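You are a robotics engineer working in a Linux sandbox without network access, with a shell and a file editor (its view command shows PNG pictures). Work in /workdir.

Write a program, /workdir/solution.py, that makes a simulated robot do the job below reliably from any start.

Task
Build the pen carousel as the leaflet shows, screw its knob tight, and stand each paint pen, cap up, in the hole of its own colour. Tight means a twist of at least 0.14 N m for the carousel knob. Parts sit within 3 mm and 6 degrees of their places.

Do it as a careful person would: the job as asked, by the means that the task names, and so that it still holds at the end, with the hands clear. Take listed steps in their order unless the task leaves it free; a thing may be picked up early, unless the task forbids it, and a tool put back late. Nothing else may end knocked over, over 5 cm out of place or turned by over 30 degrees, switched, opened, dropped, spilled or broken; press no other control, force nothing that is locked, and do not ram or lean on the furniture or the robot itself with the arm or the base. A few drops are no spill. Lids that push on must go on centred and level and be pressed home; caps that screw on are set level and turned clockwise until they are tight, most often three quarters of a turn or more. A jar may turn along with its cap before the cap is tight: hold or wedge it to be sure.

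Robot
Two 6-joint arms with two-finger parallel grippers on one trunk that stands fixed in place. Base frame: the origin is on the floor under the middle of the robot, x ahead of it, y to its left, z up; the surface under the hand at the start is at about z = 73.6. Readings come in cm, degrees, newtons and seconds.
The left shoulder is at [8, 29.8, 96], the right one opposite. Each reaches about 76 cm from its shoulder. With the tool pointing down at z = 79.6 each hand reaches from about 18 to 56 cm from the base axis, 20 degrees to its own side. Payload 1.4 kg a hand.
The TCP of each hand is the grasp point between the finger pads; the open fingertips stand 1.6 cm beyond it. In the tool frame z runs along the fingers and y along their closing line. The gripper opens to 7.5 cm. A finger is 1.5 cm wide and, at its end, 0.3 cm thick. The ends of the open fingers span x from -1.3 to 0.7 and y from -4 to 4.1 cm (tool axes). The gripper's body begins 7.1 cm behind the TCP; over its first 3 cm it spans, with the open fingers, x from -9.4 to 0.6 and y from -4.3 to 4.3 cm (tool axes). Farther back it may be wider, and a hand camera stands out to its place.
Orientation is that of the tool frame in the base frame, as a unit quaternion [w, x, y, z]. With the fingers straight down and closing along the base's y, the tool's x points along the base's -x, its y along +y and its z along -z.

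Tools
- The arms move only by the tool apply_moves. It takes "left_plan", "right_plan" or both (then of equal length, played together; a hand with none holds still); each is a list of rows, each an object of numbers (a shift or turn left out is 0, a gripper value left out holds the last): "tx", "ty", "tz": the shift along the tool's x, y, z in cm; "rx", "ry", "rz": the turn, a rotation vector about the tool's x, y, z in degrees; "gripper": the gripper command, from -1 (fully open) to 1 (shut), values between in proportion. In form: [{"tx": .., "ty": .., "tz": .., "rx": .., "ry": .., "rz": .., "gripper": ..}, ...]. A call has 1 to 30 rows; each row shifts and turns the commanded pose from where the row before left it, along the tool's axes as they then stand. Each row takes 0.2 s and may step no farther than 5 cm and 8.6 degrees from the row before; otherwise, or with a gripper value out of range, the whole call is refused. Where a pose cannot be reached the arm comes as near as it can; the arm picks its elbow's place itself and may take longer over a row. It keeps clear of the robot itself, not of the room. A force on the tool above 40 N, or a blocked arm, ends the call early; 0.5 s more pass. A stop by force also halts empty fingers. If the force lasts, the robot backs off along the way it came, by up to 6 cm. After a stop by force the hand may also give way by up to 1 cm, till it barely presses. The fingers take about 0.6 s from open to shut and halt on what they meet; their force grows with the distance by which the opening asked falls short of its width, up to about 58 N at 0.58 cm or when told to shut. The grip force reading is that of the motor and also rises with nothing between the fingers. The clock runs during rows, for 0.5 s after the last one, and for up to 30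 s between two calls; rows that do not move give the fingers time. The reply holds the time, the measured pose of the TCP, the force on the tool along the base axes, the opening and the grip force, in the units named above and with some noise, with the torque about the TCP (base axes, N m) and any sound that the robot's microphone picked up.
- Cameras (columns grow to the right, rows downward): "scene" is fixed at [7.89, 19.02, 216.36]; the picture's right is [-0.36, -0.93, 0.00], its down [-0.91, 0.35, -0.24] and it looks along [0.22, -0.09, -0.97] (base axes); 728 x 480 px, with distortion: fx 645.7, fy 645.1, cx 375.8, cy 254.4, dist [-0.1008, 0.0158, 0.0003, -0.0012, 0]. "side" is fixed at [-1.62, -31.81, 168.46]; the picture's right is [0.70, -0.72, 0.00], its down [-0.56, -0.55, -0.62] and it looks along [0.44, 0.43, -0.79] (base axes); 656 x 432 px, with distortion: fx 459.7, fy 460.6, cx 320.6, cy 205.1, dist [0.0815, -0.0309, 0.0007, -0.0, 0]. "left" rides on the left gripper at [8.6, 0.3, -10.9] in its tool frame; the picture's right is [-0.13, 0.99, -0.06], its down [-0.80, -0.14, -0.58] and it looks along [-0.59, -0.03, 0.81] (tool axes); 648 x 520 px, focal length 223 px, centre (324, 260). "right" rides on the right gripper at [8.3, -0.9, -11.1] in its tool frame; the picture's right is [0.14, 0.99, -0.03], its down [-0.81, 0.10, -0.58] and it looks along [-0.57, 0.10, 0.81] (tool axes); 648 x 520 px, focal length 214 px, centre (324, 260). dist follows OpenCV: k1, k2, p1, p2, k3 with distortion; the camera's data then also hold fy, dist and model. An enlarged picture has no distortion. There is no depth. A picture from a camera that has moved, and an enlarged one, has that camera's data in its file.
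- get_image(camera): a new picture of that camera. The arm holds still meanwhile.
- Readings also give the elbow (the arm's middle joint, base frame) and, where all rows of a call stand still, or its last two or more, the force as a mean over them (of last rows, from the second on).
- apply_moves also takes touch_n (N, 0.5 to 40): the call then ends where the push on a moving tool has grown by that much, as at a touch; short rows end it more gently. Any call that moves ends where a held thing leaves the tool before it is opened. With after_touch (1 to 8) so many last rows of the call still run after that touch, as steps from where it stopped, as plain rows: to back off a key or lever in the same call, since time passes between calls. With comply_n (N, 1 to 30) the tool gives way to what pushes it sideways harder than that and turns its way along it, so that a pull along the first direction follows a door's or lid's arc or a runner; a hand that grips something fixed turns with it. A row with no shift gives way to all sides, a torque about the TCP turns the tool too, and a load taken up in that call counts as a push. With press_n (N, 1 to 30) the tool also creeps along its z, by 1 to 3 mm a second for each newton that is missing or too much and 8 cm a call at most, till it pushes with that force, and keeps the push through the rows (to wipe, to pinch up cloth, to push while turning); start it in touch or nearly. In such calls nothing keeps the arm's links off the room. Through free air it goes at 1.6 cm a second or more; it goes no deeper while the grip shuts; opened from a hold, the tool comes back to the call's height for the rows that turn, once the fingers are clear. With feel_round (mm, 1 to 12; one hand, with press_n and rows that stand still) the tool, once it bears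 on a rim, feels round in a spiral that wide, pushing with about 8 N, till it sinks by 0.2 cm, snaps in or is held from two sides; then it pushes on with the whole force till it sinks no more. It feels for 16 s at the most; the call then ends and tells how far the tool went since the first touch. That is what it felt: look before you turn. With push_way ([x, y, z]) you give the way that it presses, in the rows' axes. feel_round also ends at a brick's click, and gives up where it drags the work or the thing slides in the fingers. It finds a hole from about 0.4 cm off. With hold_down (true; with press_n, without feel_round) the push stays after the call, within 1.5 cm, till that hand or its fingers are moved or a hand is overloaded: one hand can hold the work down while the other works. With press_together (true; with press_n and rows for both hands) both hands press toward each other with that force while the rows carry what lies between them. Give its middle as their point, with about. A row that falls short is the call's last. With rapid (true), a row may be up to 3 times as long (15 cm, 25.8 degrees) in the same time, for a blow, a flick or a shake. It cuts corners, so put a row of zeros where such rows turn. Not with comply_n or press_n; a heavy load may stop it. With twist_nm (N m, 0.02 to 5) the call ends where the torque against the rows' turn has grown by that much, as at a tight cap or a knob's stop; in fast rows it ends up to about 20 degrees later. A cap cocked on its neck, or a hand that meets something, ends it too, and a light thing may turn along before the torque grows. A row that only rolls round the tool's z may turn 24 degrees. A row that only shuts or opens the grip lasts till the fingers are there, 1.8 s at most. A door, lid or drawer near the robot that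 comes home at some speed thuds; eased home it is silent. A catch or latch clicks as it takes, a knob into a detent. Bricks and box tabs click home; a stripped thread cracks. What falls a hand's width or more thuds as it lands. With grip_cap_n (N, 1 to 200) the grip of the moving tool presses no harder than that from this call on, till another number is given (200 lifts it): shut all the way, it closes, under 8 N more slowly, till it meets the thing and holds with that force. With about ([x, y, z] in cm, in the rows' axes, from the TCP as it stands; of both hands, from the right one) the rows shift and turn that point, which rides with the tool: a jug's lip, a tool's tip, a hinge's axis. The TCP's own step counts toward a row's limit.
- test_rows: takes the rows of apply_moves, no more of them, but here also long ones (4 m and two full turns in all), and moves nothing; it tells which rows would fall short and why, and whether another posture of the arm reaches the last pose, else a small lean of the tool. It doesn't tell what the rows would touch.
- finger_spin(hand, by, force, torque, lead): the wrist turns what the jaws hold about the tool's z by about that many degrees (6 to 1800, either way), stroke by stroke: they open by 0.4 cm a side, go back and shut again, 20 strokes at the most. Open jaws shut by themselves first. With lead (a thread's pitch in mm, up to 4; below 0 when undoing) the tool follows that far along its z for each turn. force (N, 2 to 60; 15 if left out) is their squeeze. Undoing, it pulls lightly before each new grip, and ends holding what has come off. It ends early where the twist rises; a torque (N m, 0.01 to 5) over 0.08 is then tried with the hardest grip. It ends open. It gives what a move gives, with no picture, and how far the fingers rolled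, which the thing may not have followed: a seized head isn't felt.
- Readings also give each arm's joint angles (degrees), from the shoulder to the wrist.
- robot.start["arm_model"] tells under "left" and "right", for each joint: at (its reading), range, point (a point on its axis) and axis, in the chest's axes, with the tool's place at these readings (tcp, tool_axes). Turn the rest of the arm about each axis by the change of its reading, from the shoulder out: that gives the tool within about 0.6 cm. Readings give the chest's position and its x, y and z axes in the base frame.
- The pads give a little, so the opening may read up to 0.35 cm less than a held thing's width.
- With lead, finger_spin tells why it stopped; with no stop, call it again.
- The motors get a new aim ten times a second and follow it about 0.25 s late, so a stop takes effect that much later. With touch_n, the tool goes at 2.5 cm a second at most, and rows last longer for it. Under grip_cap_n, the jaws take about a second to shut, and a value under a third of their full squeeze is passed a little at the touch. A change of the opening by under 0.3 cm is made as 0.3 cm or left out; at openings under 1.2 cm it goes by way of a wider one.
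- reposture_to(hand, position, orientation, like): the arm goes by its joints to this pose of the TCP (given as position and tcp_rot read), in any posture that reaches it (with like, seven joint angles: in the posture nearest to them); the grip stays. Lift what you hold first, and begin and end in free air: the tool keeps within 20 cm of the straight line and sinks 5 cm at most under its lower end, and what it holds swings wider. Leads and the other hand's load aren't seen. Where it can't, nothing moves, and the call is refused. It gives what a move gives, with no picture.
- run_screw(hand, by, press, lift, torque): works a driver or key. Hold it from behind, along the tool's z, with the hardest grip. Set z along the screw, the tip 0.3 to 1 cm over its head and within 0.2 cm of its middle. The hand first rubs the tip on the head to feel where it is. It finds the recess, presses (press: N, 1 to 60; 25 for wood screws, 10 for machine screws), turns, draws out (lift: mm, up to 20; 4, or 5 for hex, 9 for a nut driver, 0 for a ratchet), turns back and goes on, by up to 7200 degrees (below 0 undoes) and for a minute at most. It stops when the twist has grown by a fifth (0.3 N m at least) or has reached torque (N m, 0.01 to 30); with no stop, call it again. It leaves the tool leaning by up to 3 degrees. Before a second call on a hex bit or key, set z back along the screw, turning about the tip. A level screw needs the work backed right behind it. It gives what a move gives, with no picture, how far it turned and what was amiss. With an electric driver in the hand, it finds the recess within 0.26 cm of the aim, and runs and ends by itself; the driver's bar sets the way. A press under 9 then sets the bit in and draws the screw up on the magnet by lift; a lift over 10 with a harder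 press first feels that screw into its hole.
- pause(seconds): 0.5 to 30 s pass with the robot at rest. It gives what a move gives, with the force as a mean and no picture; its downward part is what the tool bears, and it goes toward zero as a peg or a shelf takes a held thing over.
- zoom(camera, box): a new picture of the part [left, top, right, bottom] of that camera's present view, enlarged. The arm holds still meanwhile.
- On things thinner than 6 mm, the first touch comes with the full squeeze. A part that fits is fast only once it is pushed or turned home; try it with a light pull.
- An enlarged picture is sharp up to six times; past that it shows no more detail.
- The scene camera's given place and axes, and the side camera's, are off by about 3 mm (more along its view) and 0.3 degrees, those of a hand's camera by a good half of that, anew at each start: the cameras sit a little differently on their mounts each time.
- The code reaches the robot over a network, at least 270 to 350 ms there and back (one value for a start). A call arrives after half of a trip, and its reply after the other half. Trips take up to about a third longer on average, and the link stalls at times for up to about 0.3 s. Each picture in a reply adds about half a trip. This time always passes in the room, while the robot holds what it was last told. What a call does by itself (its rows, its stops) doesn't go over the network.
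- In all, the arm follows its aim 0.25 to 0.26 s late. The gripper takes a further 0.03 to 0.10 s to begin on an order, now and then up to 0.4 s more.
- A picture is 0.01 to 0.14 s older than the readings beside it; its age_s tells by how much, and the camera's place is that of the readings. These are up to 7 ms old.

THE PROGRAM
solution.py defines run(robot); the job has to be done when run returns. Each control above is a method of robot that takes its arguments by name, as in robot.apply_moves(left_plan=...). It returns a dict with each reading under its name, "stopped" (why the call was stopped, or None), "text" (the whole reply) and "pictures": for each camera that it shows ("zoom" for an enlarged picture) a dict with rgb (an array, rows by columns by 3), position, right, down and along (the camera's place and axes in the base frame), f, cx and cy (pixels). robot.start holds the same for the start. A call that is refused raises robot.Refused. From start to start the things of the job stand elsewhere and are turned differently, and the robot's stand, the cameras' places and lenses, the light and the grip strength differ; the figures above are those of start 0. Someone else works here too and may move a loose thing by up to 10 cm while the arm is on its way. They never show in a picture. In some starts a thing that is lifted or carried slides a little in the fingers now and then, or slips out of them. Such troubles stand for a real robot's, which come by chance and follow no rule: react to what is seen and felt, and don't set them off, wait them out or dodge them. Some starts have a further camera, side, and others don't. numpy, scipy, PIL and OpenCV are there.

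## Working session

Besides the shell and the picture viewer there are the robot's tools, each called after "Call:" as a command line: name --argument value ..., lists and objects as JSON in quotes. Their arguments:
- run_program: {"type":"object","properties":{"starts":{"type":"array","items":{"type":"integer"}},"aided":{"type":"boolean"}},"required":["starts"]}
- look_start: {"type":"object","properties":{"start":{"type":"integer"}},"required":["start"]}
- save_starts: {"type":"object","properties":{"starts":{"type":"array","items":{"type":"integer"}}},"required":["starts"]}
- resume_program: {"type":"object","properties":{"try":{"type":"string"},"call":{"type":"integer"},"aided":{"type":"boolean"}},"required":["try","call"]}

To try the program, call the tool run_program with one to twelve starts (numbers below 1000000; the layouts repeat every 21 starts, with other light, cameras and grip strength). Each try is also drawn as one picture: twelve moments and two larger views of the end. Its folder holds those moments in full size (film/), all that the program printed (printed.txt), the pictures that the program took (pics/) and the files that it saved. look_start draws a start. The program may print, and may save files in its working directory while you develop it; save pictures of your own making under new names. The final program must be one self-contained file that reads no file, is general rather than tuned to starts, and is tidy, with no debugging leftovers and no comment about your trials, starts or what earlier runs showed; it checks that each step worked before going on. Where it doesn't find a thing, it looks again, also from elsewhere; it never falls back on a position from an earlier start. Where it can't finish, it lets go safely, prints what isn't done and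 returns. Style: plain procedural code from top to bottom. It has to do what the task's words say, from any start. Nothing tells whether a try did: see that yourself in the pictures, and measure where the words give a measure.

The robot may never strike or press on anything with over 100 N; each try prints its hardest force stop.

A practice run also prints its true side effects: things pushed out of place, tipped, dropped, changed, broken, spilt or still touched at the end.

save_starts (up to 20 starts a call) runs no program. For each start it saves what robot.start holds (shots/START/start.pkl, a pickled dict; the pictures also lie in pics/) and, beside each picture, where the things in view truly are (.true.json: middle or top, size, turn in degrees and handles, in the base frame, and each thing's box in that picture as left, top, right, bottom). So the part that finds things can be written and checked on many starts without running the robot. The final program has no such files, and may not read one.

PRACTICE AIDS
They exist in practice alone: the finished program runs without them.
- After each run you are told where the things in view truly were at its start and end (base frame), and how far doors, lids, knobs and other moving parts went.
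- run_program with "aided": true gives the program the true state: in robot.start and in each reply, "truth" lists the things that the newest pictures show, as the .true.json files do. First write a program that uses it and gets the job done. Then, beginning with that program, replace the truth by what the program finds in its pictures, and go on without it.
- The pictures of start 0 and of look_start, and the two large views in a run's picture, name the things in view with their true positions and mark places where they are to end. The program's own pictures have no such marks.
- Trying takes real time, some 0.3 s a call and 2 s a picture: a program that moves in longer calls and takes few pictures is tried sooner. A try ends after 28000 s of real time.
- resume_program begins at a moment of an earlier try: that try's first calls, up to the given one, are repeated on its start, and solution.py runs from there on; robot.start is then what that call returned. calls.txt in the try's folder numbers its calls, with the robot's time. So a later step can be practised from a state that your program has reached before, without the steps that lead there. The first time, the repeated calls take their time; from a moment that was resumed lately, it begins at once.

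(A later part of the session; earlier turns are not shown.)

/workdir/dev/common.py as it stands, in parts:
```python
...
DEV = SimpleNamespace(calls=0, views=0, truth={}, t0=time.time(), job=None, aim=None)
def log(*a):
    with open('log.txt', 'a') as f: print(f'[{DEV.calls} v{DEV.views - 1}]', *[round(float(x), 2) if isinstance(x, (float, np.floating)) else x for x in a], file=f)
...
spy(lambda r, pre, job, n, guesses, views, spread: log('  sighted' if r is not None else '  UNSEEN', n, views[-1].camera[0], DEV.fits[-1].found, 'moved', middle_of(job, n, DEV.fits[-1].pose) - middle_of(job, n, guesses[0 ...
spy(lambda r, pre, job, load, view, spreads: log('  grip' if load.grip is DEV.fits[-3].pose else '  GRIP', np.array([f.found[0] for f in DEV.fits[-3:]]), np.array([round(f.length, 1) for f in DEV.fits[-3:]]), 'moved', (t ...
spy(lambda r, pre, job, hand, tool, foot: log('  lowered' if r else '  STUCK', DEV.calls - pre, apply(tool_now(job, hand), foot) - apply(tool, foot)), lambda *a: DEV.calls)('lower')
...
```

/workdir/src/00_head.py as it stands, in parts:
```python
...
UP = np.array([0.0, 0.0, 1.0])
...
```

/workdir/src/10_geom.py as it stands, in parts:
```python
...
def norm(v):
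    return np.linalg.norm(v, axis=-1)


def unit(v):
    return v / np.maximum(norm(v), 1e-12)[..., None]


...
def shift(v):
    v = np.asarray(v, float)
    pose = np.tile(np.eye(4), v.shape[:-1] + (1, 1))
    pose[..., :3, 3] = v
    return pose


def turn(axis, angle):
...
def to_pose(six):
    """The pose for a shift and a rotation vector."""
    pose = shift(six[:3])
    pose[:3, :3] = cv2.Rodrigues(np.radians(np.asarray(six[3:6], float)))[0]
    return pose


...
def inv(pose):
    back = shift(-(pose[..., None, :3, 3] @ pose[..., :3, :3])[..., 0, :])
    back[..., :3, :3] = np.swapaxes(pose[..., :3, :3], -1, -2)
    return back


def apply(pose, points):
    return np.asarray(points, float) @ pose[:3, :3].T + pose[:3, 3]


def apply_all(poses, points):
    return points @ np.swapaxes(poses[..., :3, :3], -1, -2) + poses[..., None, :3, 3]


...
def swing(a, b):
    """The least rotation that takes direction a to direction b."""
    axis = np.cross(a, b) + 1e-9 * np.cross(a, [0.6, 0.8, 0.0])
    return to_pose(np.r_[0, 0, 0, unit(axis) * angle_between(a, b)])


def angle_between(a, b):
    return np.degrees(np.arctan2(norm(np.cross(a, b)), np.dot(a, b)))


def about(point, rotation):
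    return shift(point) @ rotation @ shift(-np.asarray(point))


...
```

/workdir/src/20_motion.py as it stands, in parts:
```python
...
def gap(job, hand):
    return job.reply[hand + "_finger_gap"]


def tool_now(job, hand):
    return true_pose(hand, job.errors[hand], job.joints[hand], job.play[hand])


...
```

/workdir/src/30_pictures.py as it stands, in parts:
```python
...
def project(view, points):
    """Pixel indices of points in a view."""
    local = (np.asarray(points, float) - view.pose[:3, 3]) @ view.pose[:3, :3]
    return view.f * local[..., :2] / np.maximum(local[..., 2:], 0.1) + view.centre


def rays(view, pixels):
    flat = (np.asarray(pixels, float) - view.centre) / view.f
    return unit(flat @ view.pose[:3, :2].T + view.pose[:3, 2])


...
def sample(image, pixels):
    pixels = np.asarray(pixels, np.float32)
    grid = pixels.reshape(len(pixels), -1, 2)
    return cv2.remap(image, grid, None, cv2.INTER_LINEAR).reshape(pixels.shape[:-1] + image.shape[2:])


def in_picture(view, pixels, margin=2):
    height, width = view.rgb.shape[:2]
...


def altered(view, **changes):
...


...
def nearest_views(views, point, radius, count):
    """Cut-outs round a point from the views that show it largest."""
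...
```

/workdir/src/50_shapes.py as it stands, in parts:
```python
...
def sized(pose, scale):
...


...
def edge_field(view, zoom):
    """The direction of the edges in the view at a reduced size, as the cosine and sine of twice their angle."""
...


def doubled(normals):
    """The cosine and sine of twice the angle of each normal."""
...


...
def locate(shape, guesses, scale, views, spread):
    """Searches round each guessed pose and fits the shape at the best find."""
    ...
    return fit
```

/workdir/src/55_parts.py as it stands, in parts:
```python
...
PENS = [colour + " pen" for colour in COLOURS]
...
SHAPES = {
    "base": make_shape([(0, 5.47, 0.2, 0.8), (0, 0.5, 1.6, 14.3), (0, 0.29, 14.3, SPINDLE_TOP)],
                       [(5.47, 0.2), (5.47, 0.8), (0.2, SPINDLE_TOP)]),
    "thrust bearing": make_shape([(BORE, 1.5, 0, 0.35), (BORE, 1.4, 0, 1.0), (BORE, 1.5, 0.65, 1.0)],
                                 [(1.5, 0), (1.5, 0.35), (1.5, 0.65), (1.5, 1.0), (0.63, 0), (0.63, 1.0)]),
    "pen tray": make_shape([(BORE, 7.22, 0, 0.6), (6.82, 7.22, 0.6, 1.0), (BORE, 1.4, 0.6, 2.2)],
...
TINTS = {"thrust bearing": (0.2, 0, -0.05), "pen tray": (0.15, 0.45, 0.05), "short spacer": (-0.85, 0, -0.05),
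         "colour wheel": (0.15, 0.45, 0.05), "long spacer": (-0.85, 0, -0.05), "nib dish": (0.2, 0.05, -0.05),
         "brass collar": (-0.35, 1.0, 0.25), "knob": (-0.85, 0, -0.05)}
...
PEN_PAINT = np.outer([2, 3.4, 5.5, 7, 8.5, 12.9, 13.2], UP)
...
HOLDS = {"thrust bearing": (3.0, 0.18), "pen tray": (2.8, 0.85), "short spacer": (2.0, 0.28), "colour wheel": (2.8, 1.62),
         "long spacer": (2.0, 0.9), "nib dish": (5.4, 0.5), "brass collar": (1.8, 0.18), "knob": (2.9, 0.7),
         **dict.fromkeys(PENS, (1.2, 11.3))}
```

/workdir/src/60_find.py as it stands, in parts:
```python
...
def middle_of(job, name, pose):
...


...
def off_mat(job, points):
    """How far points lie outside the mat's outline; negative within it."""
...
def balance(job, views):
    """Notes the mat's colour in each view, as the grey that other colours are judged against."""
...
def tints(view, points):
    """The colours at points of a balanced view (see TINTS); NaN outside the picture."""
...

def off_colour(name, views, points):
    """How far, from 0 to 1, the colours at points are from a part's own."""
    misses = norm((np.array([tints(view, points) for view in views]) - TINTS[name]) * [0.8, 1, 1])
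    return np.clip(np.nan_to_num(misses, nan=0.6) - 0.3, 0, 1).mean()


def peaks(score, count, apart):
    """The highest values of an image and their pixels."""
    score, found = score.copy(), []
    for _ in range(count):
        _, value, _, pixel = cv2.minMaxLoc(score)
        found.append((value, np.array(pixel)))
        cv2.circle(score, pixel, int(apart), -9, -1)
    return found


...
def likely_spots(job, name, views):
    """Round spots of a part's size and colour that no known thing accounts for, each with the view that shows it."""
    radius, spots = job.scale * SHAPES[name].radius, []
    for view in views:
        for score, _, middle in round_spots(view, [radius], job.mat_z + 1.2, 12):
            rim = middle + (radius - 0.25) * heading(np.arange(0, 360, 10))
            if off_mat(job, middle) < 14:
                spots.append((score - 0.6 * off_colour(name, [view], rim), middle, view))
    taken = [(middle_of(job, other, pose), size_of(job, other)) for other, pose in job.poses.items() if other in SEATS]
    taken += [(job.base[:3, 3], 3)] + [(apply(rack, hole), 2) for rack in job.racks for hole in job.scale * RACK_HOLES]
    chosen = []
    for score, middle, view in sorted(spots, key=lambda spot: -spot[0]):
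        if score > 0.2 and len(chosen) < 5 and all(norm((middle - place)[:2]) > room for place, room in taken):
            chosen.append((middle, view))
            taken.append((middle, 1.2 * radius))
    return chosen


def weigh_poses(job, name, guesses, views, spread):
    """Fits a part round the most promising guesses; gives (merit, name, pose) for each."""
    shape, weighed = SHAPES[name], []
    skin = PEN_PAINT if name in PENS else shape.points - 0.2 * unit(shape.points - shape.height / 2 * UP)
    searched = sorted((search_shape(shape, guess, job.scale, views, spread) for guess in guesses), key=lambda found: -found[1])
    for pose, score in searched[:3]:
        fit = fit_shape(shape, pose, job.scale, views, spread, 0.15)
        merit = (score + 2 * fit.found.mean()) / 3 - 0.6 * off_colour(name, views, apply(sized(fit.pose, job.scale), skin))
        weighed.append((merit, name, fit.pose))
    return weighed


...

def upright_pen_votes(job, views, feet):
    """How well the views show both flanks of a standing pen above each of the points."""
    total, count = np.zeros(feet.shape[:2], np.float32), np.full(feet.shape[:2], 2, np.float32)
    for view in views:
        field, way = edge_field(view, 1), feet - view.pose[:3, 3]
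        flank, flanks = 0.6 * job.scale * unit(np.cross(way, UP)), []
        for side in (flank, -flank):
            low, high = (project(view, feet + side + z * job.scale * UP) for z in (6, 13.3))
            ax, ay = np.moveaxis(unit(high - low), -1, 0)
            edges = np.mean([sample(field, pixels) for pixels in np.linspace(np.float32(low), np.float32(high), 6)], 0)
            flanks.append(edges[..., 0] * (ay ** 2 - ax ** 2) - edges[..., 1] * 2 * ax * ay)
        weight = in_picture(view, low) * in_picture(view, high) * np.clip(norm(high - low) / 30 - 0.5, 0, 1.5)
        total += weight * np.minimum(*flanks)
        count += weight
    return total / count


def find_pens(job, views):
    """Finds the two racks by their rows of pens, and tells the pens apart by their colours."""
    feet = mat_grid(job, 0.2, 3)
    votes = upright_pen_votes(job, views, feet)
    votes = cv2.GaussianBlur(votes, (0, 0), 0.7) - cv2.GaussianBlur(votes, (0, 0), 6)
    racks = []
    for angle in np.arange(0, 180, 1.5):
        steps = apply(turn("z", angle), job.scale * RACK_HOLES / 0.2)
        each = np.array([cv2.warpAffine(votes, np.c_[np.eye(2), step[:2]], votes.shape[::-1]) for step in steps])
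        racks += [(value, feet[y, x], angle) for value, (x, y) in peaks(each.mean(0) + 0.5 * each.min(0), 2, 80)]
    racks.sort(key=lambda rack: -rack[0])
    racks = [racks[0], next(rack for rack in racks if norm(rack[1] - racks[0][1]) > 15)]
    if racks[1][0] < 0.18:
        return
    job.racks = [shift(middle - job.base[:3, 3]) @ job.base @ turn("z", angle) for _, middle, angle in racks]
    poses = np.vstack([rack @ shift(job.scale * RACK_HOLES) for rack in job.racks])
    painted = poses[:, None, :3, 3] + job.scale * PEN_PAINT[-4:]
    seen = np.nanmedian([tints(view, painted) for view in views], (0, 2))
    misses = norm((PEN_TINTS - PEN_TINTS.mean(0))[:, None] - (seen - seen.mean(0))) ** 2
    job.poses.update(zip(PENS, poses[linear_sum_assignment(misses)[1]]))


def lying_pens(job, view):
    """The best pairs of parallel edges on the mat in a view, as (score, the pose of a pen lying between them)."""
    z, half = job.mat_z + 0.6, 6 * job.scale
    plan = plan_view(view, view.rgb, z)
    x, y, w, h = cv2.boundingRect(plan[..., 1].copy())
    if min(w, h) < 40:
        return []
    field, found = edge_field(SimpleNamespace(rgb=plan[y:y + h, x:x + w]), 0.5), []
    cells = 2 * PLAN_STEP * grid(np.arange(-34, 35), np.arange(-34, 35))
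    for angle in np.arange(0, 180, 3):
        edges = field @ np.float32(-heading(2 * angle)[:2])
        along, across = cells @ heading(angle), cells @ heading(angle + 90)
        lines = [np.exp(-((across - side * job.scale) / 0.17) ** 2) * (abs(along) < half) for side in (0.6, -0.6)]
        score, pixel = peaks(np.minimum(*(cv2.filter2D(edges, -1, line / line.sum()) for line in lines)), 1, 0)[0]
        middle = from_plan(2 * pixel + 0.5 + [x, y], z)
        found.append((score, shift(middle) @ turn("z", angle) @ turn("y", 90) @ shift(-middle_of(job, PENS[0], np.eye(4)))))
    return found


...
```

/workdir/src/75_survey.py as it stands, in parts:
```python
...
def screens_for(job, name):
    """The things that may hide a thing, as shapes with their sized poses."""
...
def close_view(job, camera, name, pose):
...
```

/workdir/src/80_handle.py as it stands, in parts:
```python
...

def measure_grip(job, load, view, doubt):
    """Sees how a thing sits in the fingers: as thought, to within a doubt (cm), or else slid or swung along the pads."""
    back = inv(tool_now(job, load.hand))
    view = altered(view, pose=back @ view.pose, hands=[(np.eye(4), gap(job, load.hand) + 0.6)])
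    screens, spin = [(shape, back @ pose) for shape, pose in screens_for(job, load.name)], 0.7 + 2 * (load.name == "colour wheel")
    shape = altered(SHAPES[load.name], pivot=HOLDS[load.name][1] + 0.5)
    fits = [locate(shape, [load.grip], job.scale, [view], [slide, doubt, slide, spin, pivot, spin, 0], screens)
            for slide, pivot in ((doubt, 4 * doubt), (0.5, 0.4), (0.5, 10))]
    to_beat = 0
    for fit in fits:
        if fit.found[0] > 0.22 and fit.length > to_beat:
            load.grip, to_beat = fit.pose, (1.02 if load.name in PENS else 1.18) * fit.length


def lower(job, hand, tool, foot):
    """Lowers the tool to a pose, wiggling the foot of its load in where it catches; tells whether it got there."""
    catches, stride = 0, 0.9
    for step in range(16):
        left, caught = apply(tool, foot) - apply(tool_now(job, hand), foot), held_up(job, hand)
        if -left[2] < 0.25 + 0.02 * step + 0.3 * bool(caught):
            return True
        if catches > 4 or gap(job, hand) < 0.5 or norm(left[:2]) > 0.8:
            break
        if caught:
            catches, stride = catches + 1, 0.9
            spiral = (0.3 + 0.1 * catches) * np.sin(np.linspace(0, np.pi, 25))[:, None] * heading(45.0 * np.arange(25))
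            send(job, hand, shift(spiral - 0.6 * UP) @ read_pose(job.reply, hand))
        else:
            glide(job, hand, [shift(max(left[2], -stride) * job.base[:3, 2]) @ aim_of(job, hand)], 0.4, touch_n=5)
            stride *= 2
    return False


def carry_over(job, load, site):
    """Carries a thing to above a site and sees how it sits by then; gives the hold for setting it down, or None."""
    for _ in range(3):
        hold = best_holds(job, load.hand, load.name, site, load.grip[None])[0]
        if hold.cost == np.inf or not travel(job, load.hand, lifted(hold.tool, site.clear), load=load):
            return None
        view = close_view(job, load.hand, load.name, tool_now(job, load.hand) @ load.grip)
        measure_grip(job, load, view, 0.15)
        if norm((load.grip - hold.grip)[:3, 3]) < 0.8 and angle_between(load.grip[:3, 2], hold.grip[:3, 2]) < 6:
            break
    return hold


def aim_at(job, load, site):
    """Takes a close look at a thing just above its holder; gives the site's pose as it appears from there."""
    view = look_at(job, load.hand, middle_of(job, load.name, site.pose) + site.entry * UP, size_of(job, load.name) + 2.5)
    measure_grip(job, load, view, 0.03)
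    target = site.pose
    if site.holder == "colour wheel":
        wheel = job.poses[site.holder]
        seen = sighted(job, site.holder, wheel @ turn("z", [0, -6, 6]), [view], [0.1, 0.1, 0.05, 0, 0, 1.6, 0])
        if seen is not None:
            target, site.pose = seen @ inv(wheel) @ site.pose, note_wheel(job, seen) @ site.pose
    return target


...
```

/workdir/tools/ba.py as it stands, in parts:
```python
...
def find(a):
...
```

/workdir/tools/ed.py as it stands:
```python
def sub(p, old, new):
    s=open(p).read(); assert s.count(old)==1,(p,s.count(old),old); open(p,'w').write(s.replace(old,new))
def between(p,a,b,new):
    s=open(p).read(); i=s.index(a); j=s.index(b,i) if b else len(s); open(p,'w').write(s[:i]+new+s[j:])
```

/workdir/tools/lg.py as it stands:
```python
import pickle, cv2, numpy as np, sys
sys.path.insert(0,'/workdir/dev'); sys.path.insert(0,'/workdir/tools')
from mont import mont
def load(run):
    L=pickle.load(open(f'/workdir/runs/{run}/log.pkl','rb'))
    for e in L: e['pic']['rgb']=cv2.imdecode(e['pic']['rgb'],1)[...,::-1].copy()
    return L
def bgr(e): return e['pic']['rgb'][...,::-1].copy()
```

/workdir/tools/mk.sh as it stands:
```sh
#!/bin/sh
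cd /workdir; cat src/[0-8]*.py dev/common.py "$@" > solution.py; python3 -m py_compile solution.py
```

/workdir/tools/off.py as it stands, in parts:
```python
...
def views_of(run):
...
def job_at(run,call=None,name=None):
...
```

```bash
cd /workdir/tools && export OPENBLAS_NUM_THREADS=1 && cat > t40.py <<'EOF'
from off import *
cases=pickle.load(open('/tmp/ringcases.pkl','rb'))
if sys.argv[1]=='pen':
    cases=[c for c in pickle.load(open('/tmp/pencases.pkl','rb')) if not (c[0]=='020_start50' and c[1][-1]>123)]
    for c in cases:
        for v in c[4]: v.screens=[]
def mg(name,sc,g,vs,hyps,chain=True):
    sh=altered(SHAPES[name],pivot=HOLDS[name][1]+.5); best=0; out=g
    for slide,side,pivot,margin in hyps:
        sp=5*side*(1+3*(name=='colour wheel')) if chain else .7+2*(name=='colour wheel')
        f=locate(sh,[g],sc,vs,[slide,side,slide,sp,pivot,sp,0])
        if margin==1 and chain: g=f.pose
        if f.found.max()>.22 and f.length>best*margin: out,best=f.pose,f.length
    return out
A=[(.15,.15,.6,1),(.5,.15,.4,1.18),(.5,.15,10,1.18)]
C=lambda m:[(.2,.15,.8,1),(.5,.03,.4,m),(.1,.03,10,m),(.5,.03,5,m)]
D=lambda m:[(.2,.1,.8,1),(.5,.05,.4,m),(.1,.05,10,m),(.5,.05,7,m)]
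rules={'c3':(C(1.1),2,C(1.1),True),'d':(D(1.1),2,D(1.1),True),
'old':(A,1,[(.03,.03,.12,1),(.5,.03,.4,1.18),(.5,.03,10,1.18)],False),
}
for label in sys.argv[2:]:
    h1,n,h2,chain=rules[label]
    for kind in ('plain','slide','swing'):
        rng=np.random.default_rng(2);E=[];t0=time.process_time()
        for run,cur,name,sc,vs,g in cases:
            fw=np.cross([0,1,0],g[:3,2]); piv=apply(g,(HOLDS[name][1]+.5)*sc*UP)
            g0=shift(fw*rng.normal(0,.2)+rng.normal(0,.06,3))@about(piv,to_pose(np.r_[0,0,0,rng.normal(0,[.6,1,.6])]))@g
            if kind=='slide': g0=shift(g[:3,2]*rng.uniform(.3,.8))@g0
            if kind=='swing': g0=about(piv,turn('y',rng.choice([-1,1])*rng.uniform(4,12)))@g0
            g1=mg(name,sc,g0,vs[:1],h1,chain); g2=mg(name,sc,g1,vs[-n:],h2,chain)
            E.append([norm((x-g)[:3,3]) for x in (g0,g1,g2)]+[angle_between(g2[:3,2],g[:3,2])/20])
        E=np.array(E); print(label,kind,'median',np.median(E,0),'>0.15',(E>.15).sum(0),'>0.3',(E>.3).sum(0),len(E),[c[2][:5] for c,e in zip(cases,E) if e[2]>.15][:8],round((time.process_time()-t0)/len(E),2),flush=True)
EOF
(timeout 550 python3 t40.py ring c3 old > /tmp/o1 &  timeout 550 python3 t40.py ring d > /tmp/o2;  timeout 350 python3 t40.py pen d >> /tmp/o2; wait); cat /tmp/o1 /tmp/o2
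```

```text
c3 plain median [0.16 0.01 0.01 0.  ] >0.15 [20  1  2  0] >0.3 [6 1 1 0] 32 ['brass', 'thrus'] 0.72
c3 slide median [0.56 0.02 0.01 0.01] >0.15 [32  2  2  1] >0.3 [32  1  1  0] 32 ['thrus', 'thrus'] 0.74
c3 swing median [0.23 0.09 0.01 0.  ] >0.15 [25 12  2  2] >0.3 [11  6  1  1] 32 ['thrus', 'thrus'] 0.77
old plain median [0.16 0.02 0.04 0.01] >0.15 [20  2  4  0] >0.3 [6 0 0 0] 32 ['brass', 'short', 'brass', 'thrus'] 0.38
old slide median [0.56 0.02 0.03 0.01] >0.15 [32  1  2  0] >0.3 [32  1  1  0] 32 ['brass', 'thrus'] 0.39
old swing median [0.23 0.02 0.05 0.01] >0.15 [25  6  5  3] >0.3 [11  2  3  2] 32 ['thrus', 'thrus', 'thrus', 'pen t', 'pen t'] 0.39
d plain median [0.16 0.01 0.01 0.  ] >0.15 [20  0  2  1] >0.3 [6 0 0 0] 32 ['thrus', 'thrus'] 0.74
d slide median [0.56 0.02 0.01 0.01] >0.15 [32  3  2  2] >0.3 [32  2  2  0] 32 ['thrus', 'thrus'] 0.78
d swing median [0.23 0.03 0.   0.  ] >0.15 [25  9  2  4] >0.3 [11  4  2  2] 32 ['thrus', 'thrus'] 0.79
d plain median [0.28 0.01 0.   0.  ] >0.15 [36  0  0  0] >0.3 [20  0  0  0] 46 [] 0.75
d slide median [0.6  0.02 0.   0.  ] >0.15 [46  4  2  2] >0.3 [45  4  2  1] 46 ['grey ', 'white'] 0.73
d swing median [1.68 0.02 0.01 0.01] >0.15 [46  9  5  3] >0.3 [46  9  5  2] 46 ['purpl', 'teal ', 'green', 'green', 'white'] 0.71
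```

```bash
cd /workdir && cat > /tmp/e.py <<'EOF'
import sys; sys.path.insert(0,'/workdir/tools')
from ed import *
p='src/80_handle.py'
between(p,'def measure_grip','def lower','''def measure_grip(job, load, view):
    """Sees, in the load's views and this one, how it sits in the fingers: about as thought, or else slid or swung."""
    back = inv(tool_now(job, load.hand))
    load.views.append(altered(view, pose=back @ view.pose, hands=[(np.eye(4), gap(job, load.hand) + 0.6)],
                              screens=[(shape, back @ pose) for shape, pose in screens_for(job, load.name)]))
    shape, fits, to_beat = altered(SHAPES[load.name], pivot=HOLDS[load.name][1] + 0.5), [], 0
    for slide, side, pivot in ((0.2, 0.15, 0.8), (0.5, 0.03, 0.4), (0.1, 0.03, 10), (0.5, 0.03, 5)):
        guess, spin = fits[0].pose if fits else load.grip, side * (20 if load.name == "colour wheel" else 5)
        fits.append(locate(shape, [guess], job.scale, load.views, [slide, side, slide, spin, pivot, spin, 0]))
        if fits[-1].found.max() > 0.22 and fits[-1].length > to_beat:
            load.grip, to_beat = fits[-1].pose, 1.1 * fits[-1].length


''')
sub(p,'''        view = close_view(job, load.hand, load.name, tool_now(job, load.hand) @ load.grip)
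        measure_grip(job, load, view, 0.15)
''','''        load.views = []
        measure_grip(job, load, close_view(job, load.hand, load.name, tool_now(job, load.hand) @ load.grip))
''')
sub(p,'measure_grip(job, load, view, 0.03)','measure_grip(job, load, view)')
p='dev/common.py'
s=open(p).read()
s=s.replace("job, load, view, spreads: log('  grip' if load.grip is DEV.fits[-3].pose","job, load, view: log('  grip' if load.grip is DEV.fits[-4].pose").replace('DEV.fits[-3:]','DEV.fits[-4:]')
open(p,'w').write(s)
EOF
python3 /tmp/e.py; cd tools; OPENBLAS_NUM_THREADS=1 timeout 300 python3 t36.py; grep -h "DROP rest" ../runs/021_start5[126]/log.txt | head -60
```

```text
[198 v87] DROP rest thrust bearing [36.0, 9.3, 75.9] 0 0
[198 v87] DROP rest short spacer [36.5, -2.2, 76.2] 0 0
[198 v87] DROP rest long spacer [38.2, -20.0, 76.7] 0 0
[198 v87] DROP rest nib dish [33.5, 1.7, 76.2] 0 0
[198 v87] DROP rest brass collar [38.4, 13.6, 75.9] 0 0
[354 v139] DROP rest thrust bearing [36.0, 9.3, 75.9] 0 0
[354 v139] DROP rest pen tray [53.2, 18.1, 76.5] 0 0
[354 v139] DROP rest short spacer [36.4, -2.2, 76.2] 0 0
[354 v139] DROP rest colour wheel [55.1, -14.7, 76.8] 0 0
[354 v139] DROP rest long spacer [38.2, -20.0, 76.7] 0 0
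[354 v139] DROP rest nib dish [33.5, 1.7, 76.2] 0 0
[354 v139] DROP rest brass collar [38.4, 13.6, 75.9] 0 0
[354 v139] DROP rest yellow pen [54.1, 12.1, 77.4] 101 0
[354 v139] DROP rest teal pen [49.4, 18.8, 76.9] 88 0
[354 v139] DROP rest purple pen [61.2, -29.5, 75.6] 96 0
[354 v139] DROP rest pink pen [46.4, 10.8, 82.5] 0 0
[201 v87] DROP rest thrust bearing [36.2, 18.4, 75.8] 0 0
[201 v87] DROP rest short spacer [43.6, 6.9, 76.0] 0 0
[201 v87] DROP rest long spacer [37.3, 24.8, 76.5] 0 0
[201 v87] DROP rest nib dish [40.8, 13.0, 76.7] 163 0
[201 v87] DROP rest brass collar [19.6, 10.7, 5.4] 90 0
[340 v139] DROP rest thrust bearing [36.2, 18.5, 75.8] 0 0
[340 v139] DROP rest pen tray [46.5, 5.1, 77.4] 9 0
[340 v139] DROP rest short spacer [43.5, 7.0, 76.0] 0 0
[340 v139] DROP rest colour wheel [50.5, 20.7, 77.2] 5 0
[340 v139] DROP rest long spacer [36.5, 25.1, 76.5] 0 0
[340 v139] DROP rest nib dish [40.7, 13.0, 76.7] 164 0
[340 v139] DROP rest brass collar [19.6, 10.7, 5.4] 90 0
[340 v139] DROP rest yellow pen [53.3, -5.4, 75.9] 90 0
[340 v139] DROP rest green pen [47.5, 47.0, 82.1] 0 0
[340 v139] DROP rest blue pen [34.5, 15.4, 75.9] 90 0
[197 v87] DROP rest thrust bearing [37.4, 6.7, 75.6] 0 0
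[197 v87] DROP rest short spacer [35.3, -27.0, 75.9] 0 0
[197 v87] DROP rest long spacer [45.1, 12.3, 76.1] 90 0
[197 v87] DROP rest nib dish [34.8, 27.6, 75.9] 0 0
[197 v87] DROP rest brass collar [37.1, -2.0, 75.6] 0 0
[343 v139] DROP rest thrust bearing [37.4, 6.7, 75.6] 0 0
[343 v139] DROP rest pen tray [53.3, 8.6, 77.0] 7 0
[343 v139] DROP rest short spacer [35.3, -27.0, 75.9] 0 0
[343 v139] DROP rest colour wheel [50.7, -14.0, 76.5] 0 0
[343 v139] DROP rest long spacer [38.8, 9.0, 76.1] 90 0
[343 v139] DROP rest nib dish [34.8, 27.6, 75.9] 0 0
[343 v139] DROP rest brass collar [36.4, -1.9, 75.6] 0 0
[343 v139] DROP rest green pen [48.8, 20.6, 76.3] 95 0
[343 v139] DROP rest teal pen [47.5, -22.4, 77.1] 102 0
[343 v139] DROP rest pink pen [42.2, -0.9, 75.7] 90 0
```

View /workdir/v/a.png

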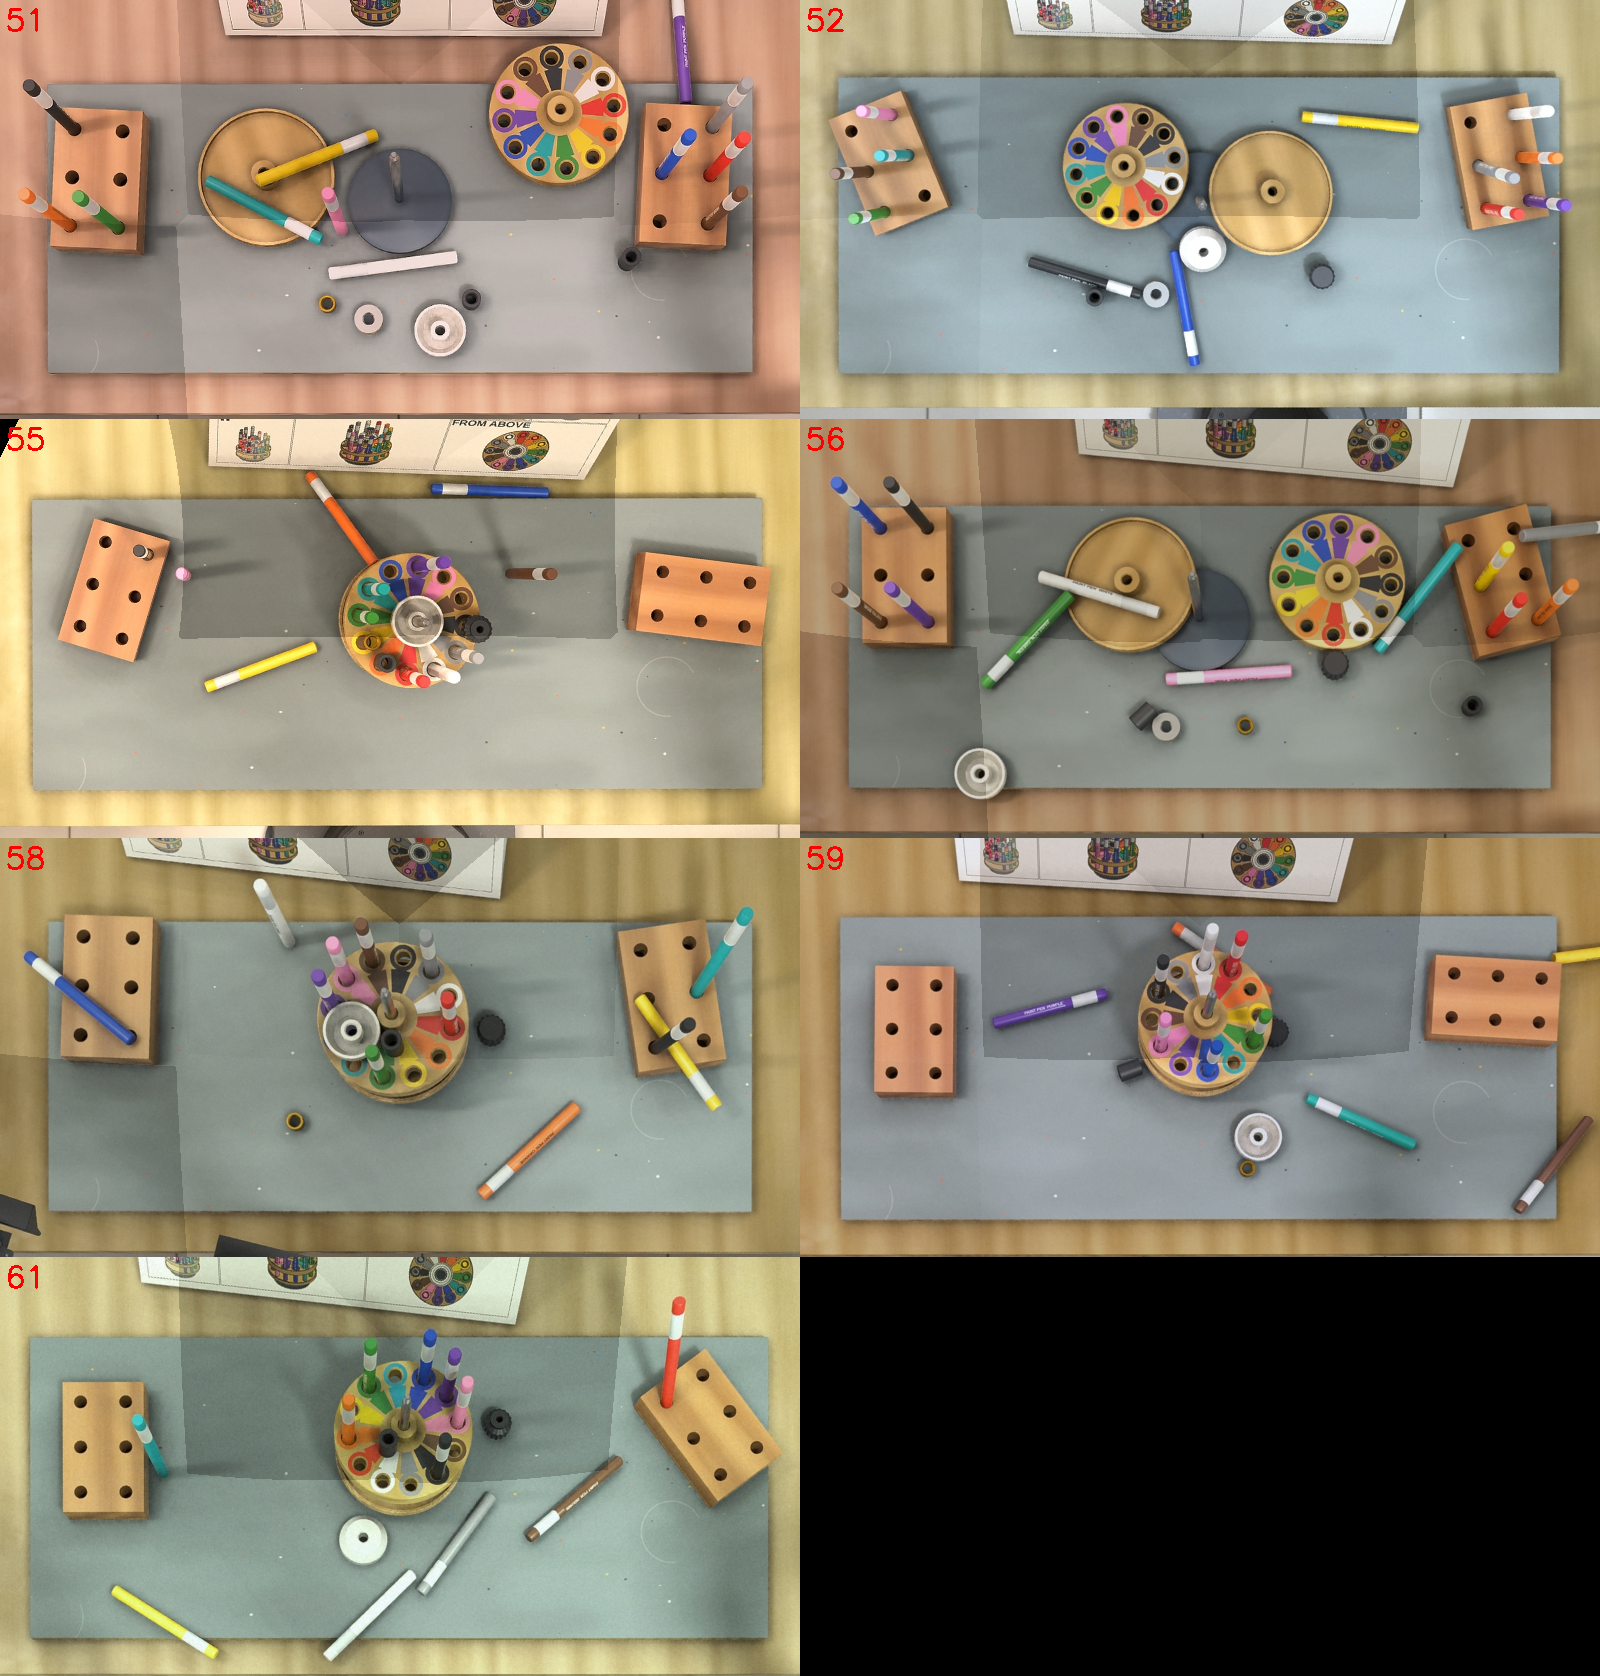

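```bash
cd /workdir && python3 -c "
import cv2; print(cv2.__version__, hasattr(cv2,'createLineSegmentDetector'))" && grep -n "def measure_grip" -A14 src/80_handle.py | head -20 && cp src/60_find.py /tmp/60_find.bak && cat > /tmp/e.py <<'EOF'
import sys; sys.path.insert(0,'/workdir/tools')
from ed import *
p='src/60_find.py'
between(p,'def upright_pen_votes','def find_pens','''def flank_votes(job, views, starts, ends):
    """How well the views show both flanks of a pen whose axis runs between each pair of points."""
    total, count = np.zeros(starts.shape[:-1], np.float32), np.full(starts.shape[:-1], 2, np.float32)
    for view in views:
        field, flanks = edge_field(view, 1), []
        flank = 0.6 * job.scale * unit(np.cross(starts - view.pose[:3, 3], ends - starts))
        for side in (flank, -flank):
            low, high = project(view, starts + side), project(view, ends + side)
            edges = np.mean([sample(field, pixels) for pixels in np.linspace(np.float32(low), np.float32(high), 6)], 0)
            flanks.append(-(edges * doubled(unit(high - low))).sum(-1))
        weight = in_picture(view, low) * in_picture(view, high) * np.clip(norm(high - low) / 30 - 0.5, 0, 1.5)
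        total += weight * np.minimum(*flanks)
        count += weight
    return total / count


''')
sub(p,'votes = upright_pen_votes(job, views, feet)','votes = flank_votes(job, views, feet + 6 * job.scale * UP, feet + 13.3 * job.scale * UP)')
between(p,'def lying_pens',None,'''def pen_planes(job, name, view):
    """Planes that may hold a pen's axis, one beside each long edge with the pen's colour: origin, ray and normal."""
    found = [cv2.createLineSegmentDetector().detect(channel)[0] for channel in cv2.split(view.rgb)]
    ends = rays(view, np.vstack([np.zeros((0, 1, 4))] + [lines for lines in found if lines is not None]).reshape(-1, 2, 2))
    a, b = np.vstack([ends, ends[:, ::-1]]).transpose(1, 0, 2)
    ways, normals = unit(a + b), unit(np.cross(a, b))
    origins = view.pose[:3, 3] + 0.6 * job.scale * normals
    depths = (view.pose[2, 3] - job.mat_z) / np.maximum(-ways[:, 2], 0.4)
    misses = np.fmin(norm(tints(view, origins + depths[:, None] * ways) - TINTS[name]), 2)
    best = np.argsort(2 * misses - np.log(np.minimum(depths * norm(a - b), 8)))[:24]
    return np.stack([origins, ways, normals], 1)[best]


def pen_axes(job, name, views):
    """Lines that may be a pen's axis, the likeliest first, as points and directions: where planes from two views meet."""
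    origins, ways, normals = np.vstack([pen_planes(job, name, view) for view in views]).transpose(1, 0, 2)
    depths = ((origins * normals).sum(1) - origins @ normals.T) / (ways @ normals.T + 1e-9)
    points, axes = origins[:, None] + depths[..., None] * ways[:, None], np.cross(normals[:, None], normals)
    likely = (norm(axes) > 0.3) & (norm(points - points.swapaxes(0, 1)) < 6)
    likely &= (abs(points[..., 2] - job.mat_z - 9) < 10) & (off_mat(job, points) < 14)
    points, axes = points[likely], unit(axes[likely])
    scores = flank_votes(job, views, points - 3 * axes, points + 3 * axes) - off_colour(TINTS[name], views, points)
    return points[np.argsort(-scores)], axes[np.argsort(-scores)]


def find_pen(job, name, views):
    """Looks for one pen, however it stands or lies, and notes its pose."""
    points, axes = pen_axes(job, name, views)
    known, finds = [job.base] + [job.poses[pen] for pen in PENS if pen in job.poses], []
    for point, axis in zip(points[:3000], axes):
        local = apply_all(inv(np.array(known)), point[None])[:, 0]
        if len(finds) < 10 and ((norm(local[:, :2]) > 1) | (abs(local[:, 2] - 7) > 9)).all():
            poses = np.vstack([shift(point) @ swing(UP, way) @ shift(np.outer(np.arange(-13, 0, 0.25), UP)) for way in (axis, -axis)])
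            near = nearest_views(views, point, 12, 10)
            misses = off_paint(name, near, sized(poses, job.scale))
            known.append(poses[misses.argmin()])
            finds += weigh_poses(job, name, known[-1:], near, [0.3, 0.3, 0.3, 1.5, 1.5, 1.5, 0])
    job.finds = finds
    merit, _, pose = max(finds, key=lambda find: find[0], default=(0, name, None))
    if merit > 0.3:
        job.poses[name] = pose
''')
between(p,'def off_colour','def peaks','''def off_colour(tint, views, points):
    """How far, from 0 to 1, the colours at points are from a tint."""
    misses = norm((np.array([tints(view, points) for view in views]) - tint) * [0.8, 1, 1])
    return (np.nansum(np.clip(misses - 0.3, 0, 1), 0) + 0.1) / (np.isfinite(misses).sum(0) + 0.3)


def off_paint(name, views, placed):
    """How far the colours on a thing are from its own, for each of some sized poses."""
    shape = SHAPES[name]
    skin, tint = shape.points - 0.2 * unit(shape.points - shape.height / 2 * UP), TINTS[name]
    if name in PENS:
        skin = np.outer(np.arange(0.3, 13.4, 0.5), UP)
        tint = np.where(abs(skin[:, 2:] - 10.9) < 1.4, TINTS["white pen"], tint)
    return off_colour(tint, views, apply_all(placed, skin)).mean(-1)


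''')
sub(p,"0.6 * off_colour(name, [view], rim), middle","0.6 * off_colour(TINTS[name], [view], rim).mean(), middle")
sub(p,"    skin = PEN_PAINT if name in PENS else shape.points - 0.2 * unit(shape.points - shape.height / 2 * UP)\n","")
sub(p,"off_colour(name, views, apply(sized(fit.pose, job.scale), skin))","off_paint(name, views, sized(fit.pose, job.scale))")
EOF
python3 /tmp/e.py && cd tools && cat > t41.py <<'EOF'
from off import *
out=[]
for s in sys.argv[1:]:
    run=f'021_start{s}';V=views_of(run);job=job_at(run,name='rec2');S=V[job.span[0]:job.span[1]]
    S=[v for v in S if v.camera=='scene' or v.f<1.05*job.lenses[v.camera]['f']]; balance(job,S); T=S[-1].truth
    for name in [p for p in PENS if p not in job.poses]:
        t0=time.process_time(); find_pen(job,name,S); pose=job.poses.pop(name,None)
        F=sorted(enumerate(job.finds),key=lambda f:-f[1][0]); P=F[0][1][2]; t=T.get(name)
        print(s,name,[(i,round(float(f[0]),2)) for i,f in F[:3]],'at',middle_of(job,name,P),round(angle_between(P[:3,2],UP)),t and (middle_of(job,name,P)-t['centre'],t['tilt'],S[-1].tag-t['at']),round(time.process_time()-t0,1),flush=True)
        out.append((s,name,[f for i,f in F]))
pickle.dump(out,open(f'/tmp/penfinds{sys.argv[1]}.pkl','wb'))
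EOF
export OPENBLAS_NUM_THREADS=1; (timeout 550 python3 t41.py 51 52 55 56 > /tmp/o1 2>&1 &  timeout 550 python3 t41.py 58 59 61 > /tmp/o2 2>&1; wait); cat /tmp/o1 /tmp/o2
```

```text
4.12.0 True
49:def measure_grip(job, load, view):
50-    """Sees, in the load's views and this one, how it sits in the fingers: about as thought, or else slid or swung."""
51-    back = inv(tool_now(job, load.hand))
52-    load.views.append(altered(view, pose=back @ view.pose, hands=[(np.eye(4), gap(job, load.hand) + 0.6)],
53-                              screens=[(shape, back @ pose) for shape, pose in screens_for(job, load.name)]))
54-    shape, fits, to_beat = altered(SHAPES[load.name], pivot=HOLDS[load.name][1] + 0.5), [], 0
55-    for slide, side, pivot in ((0.2, 0.15, 0.8), (0.5, 0.03, 0.4), (0.1, 0.03, 10), (0.5, 0.03, 5)):
56-        guess, spin = fits[0].pose if fits else load.grip, side * (20 if load.name == "colour wheel" else 5)
57-        fits.append(locate(shape, [guess], job.scale, load.views, [slide, side, slide, spin, pivot, spin, 0]))
58-        if fits[-1].found.max() > 0.22 and fits[-1].length > to_beat:
59-            load.grip, to_beat = fits[-1].pose, 1.1 * fits[-1].length
60-
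61-
62-def lower(job, hand, tool, foot):
63-    """Lowers the tool to a pose, wiggling the foot of its load in where it catches; tells whether it got there."""
Traceback (most recent call last):
  File "/workdir/tools/t41.py", line 7, in <module>
    t0=time.process_time(); find_pen(job,name,S); pose=job.poses.pop(name,None)
                            ~~~~~~~~^^^^^^^^^^^^
  File "/workdir/src/60_find.py", line 277, in find_pen
    points, axes = pen_axes(job, name, views)
                   ~~~~~~~~^^^^^^^^^^^^^^^^^^
  File "/workdir/src/60_find.py", line 271, in pen_axes
    scores = flank_votes(job, views, points - 3 * axes, points + 3 * axes) - off_colour(TINTS[name], views, points)
             ~~~~~~~~~~~^^^^^^^^^^^^^^^^^^^^^^^^^^^^^^^^^^^^^^^^^^^^^^^^^^
  File "/workdir/src/60_find.py", line 220, in flank_votes
    edges = np.mean([sample(field, pixels) for pixels in np.linspace(np.float32(low), np.float32(high), 6)], 0)
                     ~~~~~~^^^^^^^^^^^^^^^
  File "/workdir/src/30_pictures.py", line 72, in sample
    return cv2.remap(image, grid, None, cv2.INTER_LINEAR).reshape(pixels.shape[:-1] + image.shape[2:])
           ~~~~~~~~~^^^^^^^^^^^^^^^^^^^^^^^^^^^^^^^^^^^^^
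cv2.error: OpenCV(4.12.0) /io/opencv/modules/imgproc/src/imgwarp.cpp:1713: error: (-215:Assertion failed) dst.cols < SHRT_MAX && dst.rows < SHRT_MAX && src.cols < SHRT_MAX && src.rows < SHRT_MAX in function 'remap'

58 orange pen [(0, 0.62), (1, 0.61), (2, 0.6)] at [33.57 14.79 75.24] 90 (array([-0.23, -0.51,  0.24]), 90, 0) 4.0
58 yellow pen [(1, 0.48), (4, 0.45), (3, 0.38)] at [33.58 14.78 75.24] 90 (array([-13.92,  12.58,  -2.46]), 90, 0) 4.7
58 teal pen [(1, 0.56), (0, 0.5)] at [37.51 65.62 77.64] 91 (array([-18.89,  64.62,  -5.26]), 17, 0) 3.4
58 blue pen [(0, 0.67), (1, 0.61)] at [37.51 65.62 77.64] 91 (array([-0.19, -0.58, -0.06]), 90, 0) 3.7
58 black pen [(0, 0.48), (4, 0.29), (2, 0.19)] at [47.    3.4  82.18] 8 None 4.5
58 white pen [(4, 0.53), (1, 0.35), (7, 0.25)] at [49.85 46.11 81.58] 0 None 5.4
59 orange pen [(9, 0.31), (7, 0.25), (1, 0.23)] at [ 75.15 -46.44  73.2 ] 90 (array([ 18.95, -44.84,  -1.9 ]), 90, 0) 5.6
59 yellow pen [(0, 0.43), (1, 0.43), (2, 0.39)] at [ 58.12 -44.34  74.41] 96 (array([ 0.72, -0.04, -0.09]), 95, 0) 5.7
59 teal pen [(2, 0.62), (0, 0.62), (1, 0.46)] at [ 39.06 -16.93  74.89] 90 (array([ 0.56, -0.13, -0.21]), 90, 0) 3.8
59 purple pen [(0, 0.55), (1, 0.54), (5, 0.38)] at [51.39 17.45 74.84] 90 (array([ 0.49,  0.05, -0.26]), 90, 0) 4.5
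59 brown pen [(0, 0.6), (7, 0.58), (5, 0.46)] at [ 34.35 -38.23  74.88] 89 (array([ 0.55, -0.23, -0.12]), 90, 0) 5.0
59 grey pen [(5, 0.29), (8, 0.25), (0, 0.24)] at [49.62 20.99 74.72] 92 None 4.6
Traceback (most recent call last):
  File "/workdir/tools/t41.py", line 7, in <module>
    t0=time.process_time(); find_pen(job,name,S); pose=job.poses.pop(name,None)
                            ~~~~~~~~^^^^^^^^^^^^
  File "/workdir/src/60_find.py", line 277, in find_pen
    points, axes = pen_axes(job, name, views)
                   ~~~~~~~~^^^^^^^^^^^^^^^^^^
  File "/workdir/src/60_find.py", line 271, in pen_axes
    scores = flank_votes(job, views, points - 3 * axes, points + 3 * axes) - off_colour(TINTS[name], views, points)
             ~~~~~~~~~~~^^^^^^^^^^^^^^^^^^^^^^^^^^^^^^^^^^^^^^^^^^^^^^^^^^
  File "/workdir/src/60_find.py", line 220, in flank_votes
    edges = np.mean([sample(field, pixels) for pixels in np.linspace(np.float32(low), np.float32(high), 6)], 0)
                     ~~~~~~^^^^^^^^^^^^^^^
  File "/workdir/src/30_pictures.py", line 72, in sample
    return cv2.remap(image, grid, None, cv2.INTER_LINEAR).reshape(pixels.shape[:-1] + image.shape[2:])
           ~~~~~~~~~^^^^^^^^^^^^^^^^^^^^^^^^^^^^^^^^^^^^^
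cv2.error: OpenCV(4.12.0) /io/opencv/modules/imgproc/src/imgwarp.cpp:1713: error: (-215:Assertion failed) dst.cols < SHRT_MAX && dst.rows < SHRT_MAX && src.cols < SHRT_MAX && src.rows < SHRT_MAX in function 'remap'
```

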